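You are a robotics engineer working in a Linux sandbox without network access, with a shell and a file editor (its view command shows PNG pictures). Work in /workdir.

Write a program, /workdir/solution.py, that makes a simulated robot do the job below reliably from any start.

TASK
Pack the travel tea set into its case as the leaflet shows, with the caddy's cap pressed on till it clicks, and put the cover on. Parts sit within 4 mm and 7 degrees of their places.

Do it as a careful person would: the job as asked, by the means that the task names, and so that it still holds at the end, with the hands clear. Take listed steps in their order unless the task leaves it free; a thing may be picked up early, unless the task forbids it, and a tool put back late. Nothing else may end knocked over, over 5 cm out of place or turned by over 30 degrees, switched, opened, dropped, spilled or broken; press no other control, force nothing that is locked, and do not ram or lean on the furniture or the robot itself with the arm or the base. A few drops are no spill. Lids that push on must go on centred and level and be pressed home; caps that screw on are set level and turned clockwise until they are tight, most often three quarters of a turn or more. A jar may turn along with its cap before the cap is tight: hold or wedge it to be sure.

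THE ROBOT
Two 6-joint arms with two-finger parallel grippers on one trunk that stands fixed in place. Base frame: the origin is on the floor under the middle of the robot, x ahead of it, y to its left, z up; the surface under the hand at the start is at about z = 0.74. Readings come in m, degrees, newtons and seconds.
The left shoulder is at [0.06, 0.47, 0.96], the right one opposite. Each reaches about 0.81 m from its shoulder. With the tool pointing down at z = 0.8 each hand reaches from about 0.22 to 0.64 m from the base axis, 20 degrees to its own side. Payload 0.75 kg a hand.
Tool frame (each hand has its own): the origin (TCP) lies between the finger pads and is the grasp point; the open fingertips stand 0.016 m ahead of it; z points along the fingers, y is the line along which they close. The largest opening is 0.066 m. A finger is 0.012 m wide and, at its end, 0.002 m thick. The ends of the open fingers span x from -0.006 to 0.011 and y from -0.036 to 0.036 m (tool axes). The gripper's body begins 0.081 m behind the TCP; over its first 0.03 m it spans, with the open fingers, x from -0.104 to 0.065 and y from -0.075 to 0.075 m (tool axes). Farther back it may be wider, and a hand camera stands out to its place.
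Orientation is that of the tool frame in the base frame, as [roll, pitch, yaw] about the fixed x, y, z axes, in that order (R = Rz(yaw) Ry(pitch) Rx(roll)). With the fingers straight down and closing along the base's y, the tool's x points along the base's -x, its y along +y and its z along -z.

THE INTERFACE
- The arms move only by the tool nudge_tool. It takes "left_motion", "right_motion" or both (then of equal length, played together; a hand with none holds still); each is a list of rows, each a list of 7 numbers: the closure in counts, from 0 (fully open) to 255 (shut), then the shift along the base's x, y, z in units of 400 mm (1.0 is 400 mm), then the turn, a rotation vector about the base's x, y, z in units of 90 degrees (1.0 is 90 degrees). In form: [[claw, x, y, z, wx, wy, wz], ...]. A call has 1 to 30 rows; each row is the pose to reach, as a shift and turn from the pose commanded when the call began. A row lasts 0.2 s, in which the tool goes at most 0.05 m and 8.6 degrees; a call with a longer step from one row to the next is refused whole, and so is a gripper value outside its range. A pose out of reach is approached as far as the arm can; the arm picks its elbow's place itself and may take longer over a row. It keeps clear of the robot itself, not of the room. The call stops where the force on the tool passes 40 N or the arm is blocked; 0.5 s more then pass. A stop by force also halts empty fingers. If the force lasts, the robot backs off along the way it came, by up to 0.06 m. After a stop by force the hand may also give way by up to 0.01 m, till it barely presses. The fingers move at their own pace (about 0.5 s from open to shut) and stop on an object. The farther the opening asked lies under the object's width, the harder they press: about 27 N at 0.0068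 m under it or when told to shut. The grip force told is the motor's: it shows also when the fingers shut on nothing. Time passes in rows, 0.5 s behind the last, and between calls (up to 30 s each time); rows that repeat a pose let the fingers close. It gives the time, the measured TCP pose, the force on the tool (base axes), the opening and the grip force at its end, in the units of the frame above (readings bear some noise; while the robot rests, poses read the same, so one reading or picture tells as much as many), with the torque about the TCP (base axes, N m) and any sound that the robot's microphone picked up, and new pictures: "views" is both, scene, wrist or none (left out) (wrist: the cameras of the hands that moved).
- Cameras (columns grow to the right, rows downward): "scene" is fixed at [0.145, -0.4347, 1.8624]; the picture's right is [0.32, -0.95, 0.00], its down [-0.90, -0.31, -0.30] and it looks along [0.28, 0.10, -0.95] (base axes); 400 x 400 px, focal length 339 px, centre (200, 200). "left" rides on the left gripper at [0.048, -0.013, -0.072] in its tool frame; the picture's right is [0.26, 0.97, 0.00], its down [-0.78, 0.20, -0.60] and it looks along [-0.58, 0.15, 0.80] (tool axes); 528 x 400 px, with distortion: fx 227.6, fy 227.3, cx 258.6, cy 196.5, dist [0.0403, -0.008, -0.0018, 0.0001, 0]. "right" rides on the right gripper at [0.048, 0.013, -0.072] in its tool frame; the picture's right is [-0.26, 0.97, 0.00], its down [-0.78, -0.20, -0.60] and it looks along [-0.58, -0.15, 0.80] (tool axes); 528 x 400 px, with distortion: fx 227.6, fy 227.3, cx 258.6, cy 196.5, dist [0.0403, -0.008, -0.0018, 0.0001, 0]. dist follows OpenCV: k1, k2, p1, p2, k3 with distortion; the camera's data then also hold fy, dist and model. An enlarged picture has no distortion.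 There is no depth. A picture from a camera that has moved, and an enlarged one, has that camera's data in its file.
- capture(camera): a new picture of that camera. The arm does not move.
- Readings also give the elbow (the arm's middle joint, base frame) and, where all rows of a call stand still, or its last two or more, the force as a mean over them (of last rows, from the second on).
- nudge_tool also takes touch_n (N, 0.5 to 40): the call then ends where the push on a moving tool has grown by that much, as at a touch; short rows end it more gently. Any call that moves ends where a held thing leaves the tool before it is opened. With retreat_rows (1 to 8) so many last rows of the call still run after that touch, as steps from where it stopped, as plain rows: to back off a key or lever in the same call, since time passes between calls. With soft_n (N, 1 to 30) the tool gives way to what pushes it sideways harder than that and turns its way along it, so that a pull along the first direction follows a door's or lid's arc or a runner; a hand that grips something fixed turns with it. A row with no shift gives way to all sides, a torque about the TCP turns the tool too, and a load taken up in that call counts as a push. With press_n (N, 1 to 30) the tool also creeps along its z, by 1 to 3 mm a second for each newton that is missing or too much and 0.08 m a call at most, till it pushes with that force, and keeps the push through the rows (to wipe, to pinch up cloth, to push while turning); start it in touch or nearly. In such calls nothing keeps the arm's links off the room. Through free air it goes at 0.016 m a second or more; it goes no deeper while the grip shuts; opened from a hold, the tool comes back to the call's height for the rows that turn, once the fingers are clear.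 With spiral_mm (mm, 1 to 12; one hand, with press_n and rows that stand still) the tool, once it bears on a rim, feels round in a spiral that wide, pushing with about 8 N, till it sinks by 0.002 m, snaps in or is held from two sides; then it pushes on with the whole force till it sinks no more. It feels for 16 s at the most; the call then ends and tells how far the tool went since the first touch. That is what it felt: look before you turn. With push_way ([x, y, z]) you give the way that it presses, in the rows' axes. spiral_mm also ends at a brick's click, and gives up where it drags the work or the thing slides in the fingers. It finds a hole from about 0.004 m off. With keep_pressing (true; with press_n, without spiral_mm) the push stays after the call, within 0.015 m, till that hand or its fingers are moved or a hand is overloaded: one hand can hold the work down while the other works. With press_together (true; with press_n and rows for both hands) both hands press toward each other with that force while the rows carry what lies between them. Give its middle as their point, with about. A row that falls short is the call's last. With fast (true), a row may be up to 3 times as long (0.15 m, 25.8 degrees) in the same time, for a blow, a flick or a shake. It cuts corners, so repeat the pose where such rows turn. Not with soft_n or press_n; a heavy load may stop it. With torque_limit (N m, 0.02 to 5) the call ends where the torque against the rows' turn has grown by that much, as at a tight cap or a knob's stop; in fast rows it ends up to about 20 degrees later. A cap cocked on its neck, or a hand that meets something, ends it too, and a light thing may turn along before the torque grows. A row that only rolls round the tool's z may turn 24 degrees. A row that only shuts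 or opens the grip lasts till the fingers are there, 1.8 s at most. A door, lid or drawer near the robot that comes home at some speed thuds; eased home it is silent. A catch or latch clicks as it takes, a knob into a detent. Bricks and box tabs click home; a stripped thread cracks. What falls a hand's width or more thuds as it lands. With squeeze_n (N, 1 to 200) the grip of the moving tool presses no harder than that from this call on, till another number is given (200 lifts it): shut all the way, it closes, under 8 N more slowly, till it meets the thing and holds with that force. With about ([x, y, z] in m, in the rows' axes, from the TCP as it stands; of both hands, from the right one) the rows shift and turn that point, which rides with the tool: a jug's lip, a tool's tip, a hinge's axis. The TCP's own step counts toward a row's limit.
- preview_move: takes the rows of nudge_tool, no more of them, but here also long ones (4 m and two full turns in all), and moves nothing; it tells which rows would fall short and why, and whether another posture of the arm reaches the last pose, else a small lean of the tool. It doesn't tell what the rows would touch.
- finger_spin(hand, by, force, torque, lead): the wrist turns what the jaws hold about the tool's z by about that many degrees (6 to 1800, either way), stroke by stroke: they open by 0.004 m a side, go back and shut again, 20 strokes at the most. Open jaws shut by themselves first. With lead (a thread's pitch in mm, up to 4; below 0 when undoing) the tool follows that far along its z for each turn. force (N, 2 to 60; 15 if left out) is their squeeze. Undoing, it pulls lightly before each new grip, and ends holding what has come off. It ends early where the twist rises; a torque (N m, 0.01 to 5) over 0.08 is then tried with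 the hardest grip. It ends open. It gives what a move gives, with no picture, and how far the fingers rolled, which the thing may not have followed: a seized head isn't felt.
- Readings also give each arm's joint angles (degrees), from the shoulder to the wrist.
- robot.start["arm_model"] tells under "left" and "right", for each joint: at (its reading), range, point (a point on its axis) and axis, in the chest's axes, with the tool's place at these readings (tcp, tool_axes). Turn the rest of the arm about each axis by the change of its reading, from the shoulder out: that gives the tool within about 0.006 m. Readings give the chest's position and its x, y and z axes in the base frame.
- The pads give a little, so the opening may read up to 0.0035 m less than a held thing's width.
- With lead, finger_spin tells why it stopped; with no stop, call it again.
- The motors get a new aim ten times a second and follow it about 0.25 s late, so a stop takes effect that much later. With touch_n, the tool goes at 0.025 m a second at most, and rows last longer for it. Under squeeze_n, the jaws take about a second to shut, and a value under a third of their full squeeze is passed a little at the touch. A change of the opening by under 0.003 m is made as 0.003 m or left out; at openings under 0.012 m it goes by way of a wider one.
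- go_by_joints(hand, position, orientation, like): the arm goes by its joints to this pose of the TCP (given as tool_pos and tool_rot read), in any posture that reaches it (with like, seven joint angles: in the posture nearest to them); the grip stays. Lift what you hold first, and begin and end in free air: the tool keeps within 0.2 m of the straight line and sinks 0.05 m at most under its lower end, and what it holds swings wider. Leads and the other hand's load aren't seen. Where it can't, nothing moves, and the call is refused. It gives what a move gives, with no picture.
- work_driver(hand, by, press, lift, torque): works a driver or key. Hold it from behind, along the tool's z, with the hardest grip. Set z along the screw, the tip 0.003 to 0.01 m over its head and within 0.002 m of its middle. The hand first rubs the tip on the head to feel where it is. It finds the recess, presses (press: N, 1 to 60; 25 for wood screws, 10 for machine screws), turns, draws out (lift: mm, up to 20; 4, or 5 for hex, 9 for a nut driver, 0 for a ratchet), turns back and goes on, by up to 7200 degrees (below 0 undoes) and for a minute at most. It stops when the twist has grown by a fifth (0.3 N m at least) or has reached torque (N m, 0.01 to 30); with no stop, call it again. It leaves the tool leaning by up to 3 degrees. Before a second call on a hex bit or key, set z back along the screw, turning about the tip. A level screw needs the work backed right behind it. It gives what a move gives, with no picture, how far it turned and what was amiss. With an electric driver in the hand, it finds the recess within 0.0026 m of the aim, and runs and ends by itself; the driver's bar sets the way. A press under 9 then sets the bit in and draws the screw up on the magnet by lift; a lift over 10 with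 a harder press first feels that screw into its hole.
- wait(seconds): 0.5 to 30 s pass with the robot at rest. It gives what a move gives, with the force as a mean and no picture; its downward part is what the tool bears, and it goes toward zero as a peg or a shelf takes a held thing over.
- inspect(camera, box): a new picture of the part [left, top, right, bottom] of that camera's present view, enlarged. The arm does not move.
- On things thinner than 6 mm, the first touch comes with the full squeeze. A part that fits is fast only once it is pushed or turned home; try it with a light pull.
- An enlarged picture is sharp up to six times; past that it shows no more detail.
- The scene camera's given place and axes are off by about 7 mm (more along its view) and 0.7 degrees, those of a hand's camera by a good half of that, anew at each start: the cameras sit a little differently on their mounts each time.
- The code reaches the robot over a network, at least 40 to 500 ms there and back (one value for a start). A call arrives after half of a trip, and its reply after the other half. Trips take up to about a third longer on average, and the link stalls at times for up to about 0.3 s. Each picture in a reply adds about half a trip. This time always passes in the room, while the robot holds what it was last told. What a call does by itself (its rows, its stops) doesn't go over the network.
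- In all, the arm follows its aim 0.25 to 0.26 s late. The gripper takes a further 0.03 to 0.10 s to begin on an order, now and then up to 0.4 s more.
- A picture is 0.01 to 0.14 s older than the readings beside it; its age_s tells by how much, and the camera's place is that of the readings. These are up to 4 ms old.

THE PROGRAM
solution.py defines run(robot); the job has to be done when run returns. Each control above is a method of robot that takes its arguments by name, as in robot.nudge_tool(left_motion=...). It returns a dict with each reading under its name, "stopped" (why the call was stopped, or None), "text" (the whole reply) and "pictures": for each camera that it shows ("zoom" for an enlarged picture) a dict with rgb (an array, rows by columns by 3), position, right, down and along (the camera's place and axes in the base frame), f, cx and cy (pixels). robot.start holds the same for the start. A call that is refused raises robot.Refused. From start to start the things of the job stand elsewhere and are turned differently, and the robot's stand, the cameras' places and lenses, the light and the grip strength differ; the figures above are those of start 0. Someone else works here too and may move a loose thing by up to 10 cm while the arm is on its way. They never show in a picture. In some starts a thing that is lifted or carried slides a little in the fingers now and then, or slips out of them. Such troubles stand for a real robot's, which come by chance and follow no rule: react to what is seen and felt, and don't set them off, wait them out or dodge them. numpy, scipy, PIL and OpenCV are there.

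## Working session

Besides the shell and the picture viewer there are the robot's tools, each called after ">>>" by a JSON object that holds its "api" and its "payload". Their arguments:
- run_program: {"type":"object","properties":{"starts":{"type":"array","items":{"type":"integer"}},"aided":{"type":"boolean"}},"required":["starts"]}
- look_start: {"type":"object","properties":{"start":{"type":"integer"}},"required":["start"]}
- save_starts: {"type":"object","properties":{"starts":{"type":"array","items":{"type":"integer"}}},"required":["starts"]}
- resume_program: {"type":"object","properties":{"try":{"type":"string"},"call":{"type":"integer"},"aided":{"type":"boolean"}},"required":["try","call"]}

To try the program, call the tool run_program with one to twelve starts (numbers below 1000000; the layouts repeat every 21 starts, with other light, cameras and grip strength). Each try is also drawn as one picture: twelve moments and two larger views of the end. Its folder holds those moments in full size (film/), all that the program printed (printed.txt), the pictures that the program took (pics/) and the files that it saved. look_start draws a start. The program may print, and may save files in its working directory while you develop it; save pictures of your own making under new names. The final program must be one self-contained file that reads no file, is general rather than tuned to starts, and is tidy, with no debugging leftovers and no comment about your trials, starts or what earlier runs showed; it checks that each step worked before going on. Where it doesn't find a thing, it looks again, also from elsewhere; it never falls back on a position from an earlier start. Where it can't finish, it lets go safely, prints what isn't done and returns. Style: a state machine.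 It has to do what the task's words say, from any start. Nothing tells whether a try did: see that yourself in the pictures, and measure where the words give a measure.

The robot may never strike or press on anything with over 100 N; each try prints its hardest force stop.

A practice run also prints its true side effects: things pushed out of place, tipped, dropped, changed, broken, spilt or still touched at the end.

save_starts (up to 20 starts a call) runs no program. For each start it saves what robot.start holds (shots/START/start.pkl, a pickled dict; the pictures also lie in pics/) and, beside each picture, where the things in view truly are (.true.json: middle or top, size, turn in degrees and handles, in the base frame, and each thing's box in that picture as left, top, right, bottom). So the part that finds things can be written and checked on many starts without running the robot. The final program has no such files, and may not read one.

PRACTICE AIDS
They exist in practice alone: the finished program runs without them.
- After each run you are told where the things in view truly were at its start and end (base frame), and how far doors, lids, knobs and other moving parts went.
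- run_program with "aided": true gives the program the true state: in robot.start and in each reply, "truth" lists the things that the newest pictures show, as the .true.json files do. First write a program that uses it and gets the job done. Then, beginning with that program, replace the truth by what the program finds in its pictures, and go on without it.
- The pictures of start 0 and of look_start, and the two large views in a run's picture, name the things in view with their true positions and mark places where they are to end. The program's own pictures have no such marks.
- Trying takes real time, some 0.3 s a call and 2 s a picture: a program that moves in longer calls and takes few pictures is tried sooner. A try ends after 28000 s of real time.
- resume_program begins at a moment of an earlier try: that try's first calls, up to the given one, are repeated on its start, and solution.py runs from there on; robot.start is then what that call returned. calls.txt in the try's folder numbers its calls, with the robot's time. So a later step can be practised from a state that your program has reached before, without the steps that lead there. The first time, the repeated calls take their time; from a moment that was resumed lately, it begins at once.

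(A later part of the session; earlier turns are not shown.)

```bash
cd /workdir && wc -l src/*.py && ls runs | tail -20
```

```text
  152 src/a_core.py
  276 src/b_shapes.py
  240 src/c_view.py
   69 src/d_map.py
  149 src/e_arm.py
  302 src/f_find.py
  230 src/g_plan.py
  394 src/h_job.py
 1812 total
017_start8
018_start2
018_start4
018_start6
018_start7
018_start8
018_start9
019_start0
019_start1
019_start16
019_start3
020_start10
020_start11
020_start12
020_start13
020_start19
020_start42
020_start5
020_start58
021_start5
```

```bash
cd /workdir && cat src/a_core.py src/e_arm.py
```

```text
"""Pack the travel tea set into its case in the leaflet's order and put the cover on.

The hand cameras fit the edges of known shapes. The same fits calibrate both arms, so that
things can be set down to about a millimetre. A state machine (see Job) takes each part from
where it lies to its place, by way of a free spot on the table where one arm cannot do both.
"""
import collections
import copy
import dataclasses
import functools
import itertools

import cv2
import numpy as np
from scipy.linalg import block_diag
from scipy.spatial import ConvexHull
from scipy.spatial.transform import Rotation

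MM = 1e-3
DEG = np.pi / 180
UP = np.array([0.0, 0.0, 1.0])
HANDS = ("left", "right")
inv = np.linalg.inv
norm = np.linalg.norm


# ---------------------------------------------------------------- poses

def pose(rotation=None, position=(0.0, 0.0, 0.0)):
    """A 4 x 4 pose, or a stack of them."""
    rotation = np.eye(3) if rotation is None else np.asarray(rotation)
    position = np.asarray(position, float)
    T = np.zeros(np.broadcast_shapes(rotation.shape[:-2], position.shape[:-1]) + (4, 4))
    T[..., :3, :3], T[..., :3, 3], T[..., 3, 3] = rotation, position, 1.0
    return T


def turn(axis, angle):
    """Rotation about the x, y or z axis (0, 1, 2) by an angle or an array of angles."""
    c, s = np.cos(angle), np.sin(angle)
    i, j = (axis + 1) % 3, (axis + 2) % 3
    R = np.zeros(np.shape(angle) + (3, 3))
    R[..., axis, axis], R[..., i, i], R[..., j, j], R[..., j, i], R[..., i, j] = 1.0, c, c, s, -s
    return R


def exp6(x):
    return pose(Rotation.from_rotvec(x[..., 3:]).as_matrix(), x[..., :3])


def log6(T):
    return np.r_[T[:3, 3], Rotation.from_matrix(T[:3, :3]).as_rotvec()]


def apply(T, points):
    return points @ np.swapaxes(T[..., :3, :3], -1, -2) + (T[..., None, :3, 3] if T.ndim > 2 else T[:3, 3])


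def shifted(T, by):
    T = T.copy()
    T[..., :3, 3] += by
    return T


def unit(v):
    return v / (norm(v, axis=-1, keepdims=True) + 1e-12)


def heading(T):
    return np.arctan2(T[1, 0], T[0, 0])


def lean(T):
    """Angle between a pose's z axis and the vertical."""
    return np.arccos(np.clip(T[..., 2, 2], -1.0, 1.0))


def levelled(T):
    """The pose after the smallest turn that sets its z axis upright."""
    axis = np.cross(T[:3, 2], UP)
    axis = unit(axis) if norm(axis) > 1e-9 else T[:3, 0]
    return pose(Rotation.from_rotvec(axis * lean(T)).as_matrix() @ T[:3, :3], T[:3, 3])


def pointing(azimuth, tilt=0.0, roll=0.0):
    """Tool rotation with the fingers leaning from straight down toward an azimuth."""
    return turn(2, azimuth) @ turn(1, np.pi - tilt) @ turn(2, roll)


def between(A, B, count):
    """Poses on the straight way from A to B, A left out."""
    share = np.arange(1, count + 1)[:, None] / count
    rotvec = Rotation.from_matrix(B[:3, :3] @ A[:3, :3].T).as_rotvec()
    return pose(Rotation.from_rotvec(share * rotvec).as_matrix() @ A[:3, :3],
                A[:3, 3] + share * (B[:3, 3] - A[:3, 3]))


def spread(shift, tilt, spin=None, rise=None):
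    """Standard deviations of a pose in its own axes, from millimetres and degrees."""
    return np.array([shift * MM, shift * MM, (shift if rise is None else rise) * MM,
                     tilt * DEG, tilt * DEG, (tilt if spin is None else spin) * DEG])


def twists(axes, points, T):
    """How a pose moves, in its own axes, when turned about each of some axes."""
    return np.c_[np.cross(axes, T[:3, 3] - points) @ T[:3, :3], axes @ T[:3, :3]].T


def frame_twists(frame, T):
    """How a pose moves, in its own axes, when shifted along and turned about a frame's axes."""
    slides = np.r_[T[:3, :3].T @ frame[:3, :3], np.zeros((3, 3))]
    return np.c_[slides, twists(frame[:3, :3].T, frame[:3, 3], T)]


# ---------------------------------------------------------------- arm kinematics

UPPER_ARM, FOREARM, HAND_LENGTH, ELBOW_SET = 0.30594, 0.3, 0.1997, np.arctan2(0.06, 0.3)
REACH = 0.6
JOINT_LOW = np.array([-110, -70, 27.3, -110, 14, -168]) * DEG
JOINT_SLACK = np.array([5, 5, 6.5, 10, 6, 6]) * DEG
JOINT_HIGH = np.array([110, 69.5, 160, 110, 120, 168]) * DEG


def chain(base, q):
    """Tool pose, joint axes and points on them for waist, shoulder, elbow and three wrist angles."""
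    q = np.moveaxis(np.asarray(q), -1, 0)
    shoulder, waist = base[:3, 3], base[:3, :3] @ turn(2, q[0])
    elbow = shoulder + UPPER_ARM * (waist @ turn(1, q[1] + ELBOW_SET))[..., 2]
    forearm = waist @ turn(1, q[1] + q[2])
    wrist = elbow + FOREARM * forearm[..., 2]
    rolled = forearm @ turn(2, q[3])
    R = rolled @ turn(1, q[4]) @ turn(2, q[5])
    axes = [waist[..., 2], waist[..., 1], waist[..., 1], forearm[..., 2], rolled[..., 1], R[..., 2]]
    points = [shoulder + 0 * elbow, shoulder + 0 * elbow, elbow, wrist, wrist, wrist]
    return pose(R, wrist + HAND_LENGTH * R[..., 2]), np.stack(axes, -2), np.stack(points, -2)


def joints(base, T):
    """Elbow-up joint angles for tool poses; a pose out of reach gives a straight elbow."""
    T = inv(base) @ T
    R = T[..., :3, :3]
    d = T[..., :3, 3] - HAND_LENGTH * R[..., 2]
    far = norm(d, axis=-1)
    waist = np.arctan2(d[..., 1], d[..., 0])
    bend = np.arccos(np.clip((far ** 2 - UPPER_ARM ** 2 - FOREARM ** 2) / (2 * UPPER_ARM * FOREARM), -1, 1))
    upper = (np.arctan2(norm(d[..., :2], axis=-1), d[..., 2])
             - np.arctan2(FOREARM * np.sin(bend), UPPER_ARM + FOREARM * np.cos(bend)))
    M = np.swapaxes(turn(2, waist) @ turn(1, upper + bend), -1, -2) @ R
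    return np.stack([waist, upper - ELBOW_SET, bend + ELBOW_SET, np.arctan2(M[..., 1, 2], M[..., 0, 2]),
                     np.arccos(np.clip(M[..., 2, 2], -1, 1)), np.arctan2(M[..., 2, 1], -M[..., 2, 0])], -1)


# ---------------------------------------------------------------- moving an arm

OPEN = 0.066
FRICTION = np.array([0.33, 0.66, 0.43, 0.1, 0.08, 0.3]) * DEG
SAG = np.array([2.75, 1.5, 3.0]) * DEG
SCATTER = spread(0.5, 0.12)


class Blocked(Exception):
    """An arm cannot go where it is meant to."""


class Arm:
    """One arm. It rests off its aim by a pose offset, by its sag, and by a friction band against
    each joint's last motion. A Kalman filter learns the three, and every row makes up for them."""

    def __init__(self, robot, hand):
        self.robot, self.hand, self.reply = robot, hand, robot.start
        start = robot.start
        shoulder = start["chest position"] + np.array(start["arm_model"][hand]["point"][1]) @ start["chest axes"]
        self.given_base = self.base = pose(None, shoulder)
        self.side = 1 if hand == "left" else -1
        self.given_mount = inv(self.reading) @ camera_pose(start["pictures"][hand])
        self.mount, self.offset, self.play = self.given_mount, np.zeros(6), np.zeros(6)
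        self.claw, self.heard = 0.0, ""
        self._restart(sagged=True)

    @property
    def reading(self):
        rotation = Rotation.from_euler("xyz", self.reply[self.hand + "_tool_rot"], degrees=True)
        return pose(rotation.as_matrix(), self.reply[self.hand + "_tool_pos"])

    @property
    def q(self):
        return joints(self.given_base, self.reading)

    @property
    def tool(self):
        """Where the tool truly is."""
        return chain(self.base, self.q + self.offset + self.play)[0]

    @property
    def width(self):
        return self.reply[self.hand + "_grip_width"]

    @property
    def push(self):
        """The force with which the tool presses down, friction included."""
        return self.reply[self.hand + "_contact_force"][2]

    def solve(self, T):
        """True joint angles for true tool poses, and whether the arm can take them with ease."""
        q = joints(self.base, T)
        return q, np.all((np.minimum(q, q - self.offset) > JOINT_LOW) & (q - self.offset < JOINT_HIGH), axis=-1)

    def drawn_in(self, T):
        """Tool poses drawn toward the shoulder as far as they lie out of easy reach."""
        wrist = T[..., :3, 3] - HAND_LENGTH * T[..., :3, 2] - self.base[:3, 3]
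        excess = norm(wrist[..., :2], axis=-1) - np.sqrt(np.maximum((REACH - 4 * MM) ** 2 - wrist[..., 2] ** 2, 0))
        return shifted(T, -np.maximum(excess, 0)[..., None] * unit(wrist * [1, 1, 0]))

    def _restart(self, sagged):
        """Begin the filter anew, with the aim taken from the readings."""
        self.lag = np.r_[np.zeros(6), FRICTION, SAG]
        self.lag_doubt = np.diag(np.r_[spread(3, 1.0), 0.2 * FRICTION + 0.02 * DEG, 0.3 * SAG] ** 2)
        self.aim = self.q - sagged * self._slopes(self.q, np.zeros(6))[0] @ self.lag

    def _slopes(self, q, way):
        """How the joints' lag depends on the filter's state, and on a change of the tool's pose."""
        T, axes, points = chain(self.given_base, np.maximum(q, JOINT_LOW - JOINT_SLACK))
        by_pose = inv(twists(axes, points, T))
        lever = np.cross(axes, T[:3, 3] - 0.12 * T[:3, 2] - points)[:, 2]
        sag = -lever[:, None] * np.eye(4)[[3, 0, 1, 2, 2, 3], :3]
        return np.c_[by_pose[:, :3] @ T[:3, :3].T, by_pose[:, 3:], -np.diag(way), sag], by_pose

    def _send(self, aims):
        """Play joint aims as rows."""
        targets, last = [], chain(self.given_base, self.aim)[0]
        for T in chain(self.given_base, aims)[0]:
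            step = log6(inv(last) @ T)
            targets += list(between(last, T, int(max(norm(step[:3]) / 0.048, norm(step[3:]) / (8.2 * DEG))) + 1))
            last = T
        for batch in np.array_split(np.array(targets), (len(targets) + 20) // 21):
            base = chain(self.given_base, self.aim)[0]
            rotvec = Rotation.from_matrix(batch[:, :3, :3] @ base[:3, :3].T).as_rotvec(degrees=True)
            rows = np.c_[np.full(len(batch), self.claw), (batch[:, :3, 3] - base[:3, 3]) / 0.4, rotvec / 90]
            self.reply = self.robot.nudge_tool(**{self.hand + "_motion": rows.tolist()})
            self.aim = joints(self.given_base, batch[-1])
            self.heard += str(self.reply.get("heard", ""))
            if self.reply["stopped"] or "out of reach" in self.reply["text"]:
                self._restart(sagged=not self.reply["stopped"])
                raise Blocked(self.reply["stopped"] or "out of reach")

    def _learn(self, H, by_pose, lag):
        """Correct the filter by the lag measured at some joints. A wild reading counts for less."""
        error = lag - H @ self.lag
        doubt = H @ self.lag_doubt @ H.T + by_pose * SCATTER ** 2 @ by_pose.T + (0.04 * DEG) ** 2 * np.eye(len(H))
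        gain = self.lag_doubt @ H.T @ inv(doubt) / max(1.0, np.sqrt(error @ inv(doubt) @ error / 40))
        self.lag = self.lag + gain @ error
        self.lag_doubt -= gain @ H @ self.lag_doubt

    def follow(self, path, learn=np.inf):
        """Go through true joint angles, one row each. A miss of more than learn is put down
        to a contact, and does not teach the filter."""
        path = np.asarray(path) - self.offset - self.play
        if (path < np.minimum(JOINT_LOW - JOINT_SLACK, self.q - DEG)).any() or (path > JOINT_HIGH + JOINT_SLACK).any():
            raise Blocked("out of reach")
        here, way, aims, before = self.q, np.zeros(6), [], self.reading
        for q in path:
            moves = np.abs(q - here) > 0.05 * DEG
            way, here = np.where(moves, np.sign(q - here), way), np.where(moves, q, here)
            slopes, by_pose = self._slopes(here, way)
            aims.append(here - slopes @ self.lag)
        wanted, aimed = chain(self.given_base, np.array([path, aims]))[0][..., :3, 3]
        if norm(aimed - wanted, axis=1).max() > 0.06:
            self._restart(sagged=True)
            raise Blocked("the arm lags too far")
        self._send(np.array(aims + aims[-1:] * 2))
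        travel = min(norm(log6(inv(before) @ self.reading) * [1, 1, 1, 0.2, 0.2, 0.2]), 0.3)
        self.lag_doubt[:6, :6] += np.diag(spread(0.1 + 3 * travel, 0.02 + 0.6 * travel) ** 2)
        if way.any() and norm(self.reading[:3, 3] - wanted[-1]) < learn:
            self._learn(slopes[way != 0], by_pose[way != 0], (self.q - self.aim)[way != 0])

    def straight(self, T, step=0.012, learn=np.inf):
        """Go along a straight line to a true tool pose."""
        way = log6(inv(self.tool) @ T)
        count = int(max(norm(way[:3]) / step, norm(way[3:]) / (5 * DEG))) + 1
        self.follow(self.solve(between(self.tool, T, count))[0], learn)

    def settle(self, T, within, learn=np.inf):
        """Go to a true tool pose, and try again while it is missed. Returns the last miss."""
        for _ in range(4):
            self.straight(T, 0.008, learn)
            miss = log6(inv(self.tool) @ T)
            if norm(miss[:3]) >= learn or norm(miss[:3] * [1, 1, 0.5]) < within and norm(miss[3:]) < 0.8 * DEG:
                break
        return norm(miss[:3])

    def grip(self, width):
        """Open the fingers to a width, or shut them (width 0)."""
        self.claw = float(np.clip(255 * (1 - width / OPEN), 0, 255))
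        self._send(np.array([self.aim] * 2))

    def look(self):
        reply = self.robot.capture(camera=self.hand)
        self.heard += str(reply.get("heard", ""))
        return Shot(self, reply["pictures"][self.hand])
```

```bash
cd /workdir && cat src/g_plan.py
```

```text
# ---------------------------------------------------------------- planning grips and ways

# Height of the grip on the thing, how far the fingertips reach past it, width there, opening to go in.
HOLDS = {name: np.array(values) * MM for name, values in {
    "scoop": (12.5, 4.5, 22, 42), "pot": (33, 9, 59.5, 66), "pitcher": (45, 11, 52.5, 66), "caddy": (41, 10, 45, 62),
    "cap": (10, 6, 46, 62), "infuser": (33.5, 4.5, 54, 66), "lid": (21, 4.5, 14, 34), "cover": (112.5, 10, 16, 44),
    **{name: (29, 7, 46.3, 63) for name in PARTS if "cup" in name}}.items()}
TRANSIT, BACK_OFF, LET_GO = 0.826, 0.075, 0.012
RELAY = 3.0


@functools.cache
def grips(name):
    """Tool poses, in a thing's frame, that hold it across its y axis, and what each costs.
    The dear ones hold it high up and by the very fingertips, which reaches farther.
    The scoop is held off its middle, so that the camera sees both its ends."""
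    shape, (height, depth) = SHAPES[name], HOLDS[name][:2]
    table = [(tilt, side, height, depth, abs(side) / 8) for side in (range(-48, 49, 8) if name == "scoop" else [0])
             for tilt in (0, 9, 18, 26, 33, 40, 46, 52, -9, -18, -26, -33, -40)]
    if shape.round:
        top = max(height, min(shape.height - 5 * MM, height + 9 * MM))
        table += [(tilt, 0, top, reach * MM, 6 - reach) for tilt in (44, 48, 51, 54, 57) for reach in (4, 1, -2)]
    tilt, side, height, depth, cost = np.array(table).T
    R = turn(0, side * DEG) @ turn(1, np.pi - tilt * DEG)
    place = height[:, None] * UP - PAD_X * MM * R[..., 0] - (TIP * MM - depth)[:, None] * R[..., 2]
    return pose(R, place - [0.016 * (name == "scoop"), 0, 0]), cost


def equivalents(name, T, arm):
    """The poses in which a thing looks the same as at T."""
    if not SHAPES[name].round:
        return T @ pose(yaws(180))
    x, y, _ = T[2, :3] if lean(T) > 30 * DEG else (T - arm.base)[:3, 3] * [1, 1, 0] @ T[:3, :3]
    return T @ pose(turn(2, np.arctan2(y, x)) @ yaws(10))


def skin(x, y, z, step):
    """Points on the faces of a box."""
    axes = [np.linspace(*span, int(np.ceil((span[1] - span[0]) / step)) + 1) for span in (x, y, z)]
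    return [p for p in itertools.product(*axes) if any(v in span for v, span in zip(p, (x, y, z)))]


HAND = np.array(skin((-22, 22), (-76, 76), (-100, -73), 19) + skin((22, 66), (-28, 28), (-110, -72), 19)
                + skin((-114, -22), (-28, 28), (-136, -88), 20) + skin((-35, 35), (-30, 30), (-230, -100), 35)) * MM


def hand_cloud(width):
    """Points on the hand at an opening, each with the room that it needs."""
    z = np.array([TIP, 12, 7, 0, -8, -18, -32, -47, -60])
    half, outer = np.interp(-z, [-TIP, 47], [5.1, 27]), np.interp(-z, [-TIP, 21, 47], [2.5, 17.5, 26])
    points = [np.c_[PAD_X + s * half, side * (width / MM / 2 + y), z] * MM
              for side in (-1, 1) for s in (-1, 0, 1) for y in ((TIP - z) * 0.09, outer)]
    return np.r_[np.c_[np.concatenate(points), np.tile(1 + (TIP - z) / 20, len(points)) * MM],
                 np.c_[HAND, np.full(len(HAND), 6 * MM)]]


def load_cloud(shape, grip):
    """Points on a held thing, each with the room that it needs."""
    points = shape.points[::max(1, len(shape.points) // 60)]
    if not shape.round:
        points = np.r_[points, rectangle(*shape.corners[-1, :2] / MM, 0, 20)[:, :3]]
    return np.c_[apply(inv(grip), points), np.full(len(points), 0.12 * shape.radius)]


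def clearance(poses, cloud, bodies, floor=TABLE, most=0.02):
    """For each tool pose, the least room that a cloud has to spare, up to a limit."""
    P = apply(np.float32(poses), np.float32(cloud[:, :3]))
    room = np.minimum(P[..., 2] - floor, most + cloud[:, 3])
    for body in bodies:
        corners = apply(body.T, body.shape.corners)
        low, high = corners.min(0) - most - 6 * MM, corners.max(0) + most + 6 * MM
        near = np.nonzero((P[..., 2] < high[2]) & (P[..., 1] < high[1]) & (P[..., 1] > low[1])
                          & (P[..., 0] < high[0]) & (P[..., 0] > low[0]))
        room[near] = np.minimum(room[near], body.gap(P[near]))
    return (room - cloud[:, 3]).min(-1)


def backed(T, by):
    return shifted(T, -by * T[..., :3, 2])


def raised(T, cloud):
    """Tool poses lifted, where need be, till a cloud clears everything that stands on the table."""
    lowest = (apply(T, cloud[:, :3])[..., 2] - cloud[:, 3]).min(-1)
    return shifted(T, np.maximum(TRANSIT - lowest, 0)[..., None] * UP)


def strain(arm, T):
    """How awkward tool poses are for an arm (infinite where it cannot take them)."""
    q, possible = arm.solve(T)
    roll, pitch, spin = np.abs(np.moveaxis(q[..., 3:] / DEG, -1, 0))
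    cost = ((np.maximum(42 - q[..., 2] / DEG, 0) / 12) ** 2 + (np.maximum(26 - pitch, 0) / 8) ** 2
            + (roll / 70) ** 4 + (spin / 150) ** 4)
    return np.where(possible, cost, np.inf)


def stances(arm, name, T, bodies, opening, held=None):
    """For each grip (or the one held), the best tool pose on a thing that is at a pose, and its cost."""
    poses, (holds, prices) = equivalents(name, T, arm), grips(name) if held is None else (held[None], 0.0)
    tools = poses[:, None] @ holds
    lift = max(TRANSIT - apply(poses[0], SHAPES[name].points)[:, 2].min(), 0.02) * UP
    away = arm.drawn_in(np.stack([shifted(tools, lift), backed(tools, BACK_OFF)]))
    cost = (strain(arm, tools) + 0.3 * strain(arm, away).sum(0) + 0.5 * prices
            + ((np.pi - lean(tools)) / (32 * DEG)) ** 2 + (tools[..., 2, 1] / 0.25) ** 2)
    cloud, tried = hand_cloud(opening), np.zeros(cost.shape, bool)
    for _ in range(len(poses)):
        best = cost.argmin(0), np.arange(cost.shape[1])
        fresh = tuple(index[~tried[best] & np.isfinite(cost[best])] for index in best)
        if not len(fresh[0]):
            break
        T = tools[fresh]
        room = clearance(T, cloud, bodies)
        way = np.stack([backed(T, by) for by in (0.025, 0.05, BACK_OFF)] + [shifted(T, share * lift) for share in (0.4, 1)])
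        spare = np.minimum(clearance(arm.drawn_in(way), cloud, bodies).min(0), clearance(T, cloud[cloud[:, 2] < -0.03], bodies))
        cost[fresh] += np.where(np.minimum(room, spare) > -0.3 * MM, 2 * (1 - spare / 0.02) ** 4 + np.exp(-room / MM), np.inf)
        tried[fresh] = True
    best = cost.argmin(0), np.arange(cost.shape[1])
    return cost[best], tools[best]


@dataclasses.dataclass
class Leg:
    """One arm's way to take a thing from its origin to a goal (None for its seat) with one grip."""
    cost: float
    name: str
    arm: Arm
    grip: np.ndarray
    origin: np.ndarray
    take: np.ndarray
    goal: np.ndarray
    leave: np.ndarray


def free_spots(scene, name):
    """Poses on flat, open ground between the arms where a part could be set down, with their costs, best first."""
    shape, bodies = SHAPES[name], scene.others("board")
    spots = lattice(((0.31, 0.6), (-0.3, 0.3)), 0.015, TABLE, yaws(360 if shape.round else 30, (0, 180)))
    foot = apply(spots, shape.patches[-1][0] * [1, 1, 0])
    level = scene.level(foot)
    spots[:, 2, 3] = level[:, 0]
    room = np.min([body.gap(foot + 0.012 * UP).min(1) for body in bodies], axis=0)
    far = np.hypot(spots[:, 0, 3] - 0.06, np.abs(spots[:, 1, 3]) + 0.47)
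    costs = np.maximum(far - 0.55, 0) / 0.04 + np.maximum(0.05 - room, 0) / 0.02
    costs[(np.ptp(level, axis=1) > 0) | (room < 0.012) | (foot[..., 0].min(1) < 0.275)] = np.inf
    while np.isfinite(costs.min()):
        spot = spots[costs.argmin()]
        yield spot, costs.min()
        costs[(norm(spots[:, :2, 3] - spot[:2, 3], axis=1) < 0.04) & (np.abs(spots[:, :3, 0] @ spot[:3, 0]) > 0.95)] = np.inf


def plan(scene, arms, name, aside=False):
    """The next leg toward a thing's seat: straight there, or to a free spot from where it goes better.
    To set a part aside is to take it to any free spot. A scoop that lies rolled over against
    something is laid down there as it is, and rights itself."""
    bodies, origin, (_, _, width, opening) = scene.others(name), scene.bodies[name].T, HOLDS[name]
    rolled = name == "scoop" and 25 * DEG < lean(origin) < 70 * DEG
    rest = toppled(SHAPES[name], turn(0, np.arcsin(origin[2, 1])))[0] if rolled else np.eye(4)

    def table(T, opening):
        return {arm: stances(arm, name, T, bodies, opening) for arm in arms}

    def best(sources, targets, goal):
        arm = min(arms, key=lambda arm: (sources[arm][0] + targets[arm][0]).min())
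        costs = sources[arm][0] + targets[arm][0]
        k = costs.argmin()
        return Leg(costs[k], name, arm, grips(name)[0][k], origin, sources[arm][1][k], goal, targets[arm][1][k])

    sources = table(origin, opening)
    targets = None if aside else table(scene.seat(name), min(width + LET_GO, OPEN))
    legs = [] if aside else [best(sources, targets, None)]
    for count, (spot, cost) in enumerate(itertools.islice(free_spots(scene, name), 30) if name in PARTS else ()):
        least = min((leg.cost for leg in legs), default=np.inf)
        if least < RELAY + cost + 0.5 or (count > 5 and least < 15):
            break
        there = table(spot, opening)
        legs.append(best(sources, table(spot @ rest, opening) if rolled else there, spot @ rest))
        legs[-1].cost += RELAY + 0.3 * cost + (0 if aside else best(there, targets, None).cost)
    return min((leg for leg in legs if np.isfinite(leg.cost)), key=lambda leg: leg.cost, default=None)


def diverted(scene, leg, grip, aside):
    """A leg with a new end that suits the present grip: the seat, else a free spot, else its origin."""
    name = leg.name
    spots = free_spots(scene, name) if name in PARTS and "case" not in scene.lost else ()
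    goals = [] if aside else [leg.goal]
    for goal in itertools.chain(goals, (spot for spot, _ in itertools.islice(spots, 30)), [leg.origin]):
        cost, tool = stances(leg.arm, name, scene.seat(name) if goal is None else goal, scene.others(name),
                             min(HOLDS[name][2] + LET_GO, OPEN), grip)
        if cost[0] < 15:
            return dataclasses.replace(leg, grip=grip, goal=goal, leave=tool[0])
    lowest = [apply(T, SHAPES[name].points)[:, 2].min() for T in (leg.origin, leg.take @ inv(grip))]
    leave = shifted(leg.take, (lowest[0] - lowest[1]) * UP)
    return dataclasses.replace(leg, grip=grip, goal=leave @ inv(grip), leave=leave)


def outlooks(arm, point, bodies):
    """Tool poses from which an arm's camera sees a point from up to three sides, and their cost."""
    radial, tilts = np.arctan2(*(point - arm.base[:3, 3])[1::-1]), np.arange(-10, 51, 10) * DEG
    R = pointing(radial + np.array([[-55], [0], [55]]) * DEG, tilts)
    T = raised(pose(R, point - R @ [-0.06, 0.0, 0.165]), hand_cloud(OPEN))
    costs = strain(arm, T) + (tilts / (40 * DEG)) ** 2
    costs[clearance(T, hand_cloud(OPEN), bodies) < 0.015] = np.inf
    return [row[cost.argmin()] for row, cost in zip(T, costs) if cost.min() < 20], np.minimum(costs.min(1), 20).sum()


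def route(arm, goal, cloud, bodies):
    """Joint angles for a way to a tool pose: direct where that is clear, else higher and nearer the shoulder."""
    start, best = arm.tool, (-np.inf, None)
    for rise, pull in ((0, 0), (0.03, 0), (0.03, 0.04), (0.07, 0.06), (0.1, 0.12), (0.12, 0.18)):
        vias = [shifted(T, rise * UP - pull * unit((T - arm.base)[:3, 3] * [1, 1, 0])) for T in (start, goal) if rise]
        q, possible = arm.solve(np.array([start] + vias + [goal]))
        if not possible[1:].all():
            continue
        marks = np.r_[0, np.cumsum(np.abs(np.diff(q, axis=0) / [1, 1, 1.5, 2, 2, 2]).max(1) + 1e-6)]
        count = int(marks[-1] / (3.5 * DEG)) + 3
        at = marks[-1] * (0.5 - 0.5 * np.cos(np.pi * np.arange(count + 1) / count))
        path = np.stack([np.interp(at, marks, angles) for angles in q.T], 1)
        tools, _, points = chain(arm.base, path)
        room = clearance(tools, cloud, bodies, TRANSIT - 0.025, 0.03)
        forearm = points[:, 2:3] + np.linspace(0, 1, 7)[:, None] * (points[:, 3:4] - points[:, 2:3])
        room = np.min([room] + [body.gap(forearm).min(1) - 0.035 for body in bodies if body.name == "leaflet"], axis=0)
        needed = np.min([room[k] - 2 * MM + 0.2 * norm(tools[:, :3, 3] - tools[k, :3, 3], axis=1) for k in (0, -1)], axis=0)
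        best = max(best, ((room - np.minimum(needed, 0.015)).min(), path[1:]), key=lambda entry: entry[0])
        if best[0] >= 0:
            break
    if best[0] < -0.012:
        raise Blocked("no free way")
    return best[1]
```

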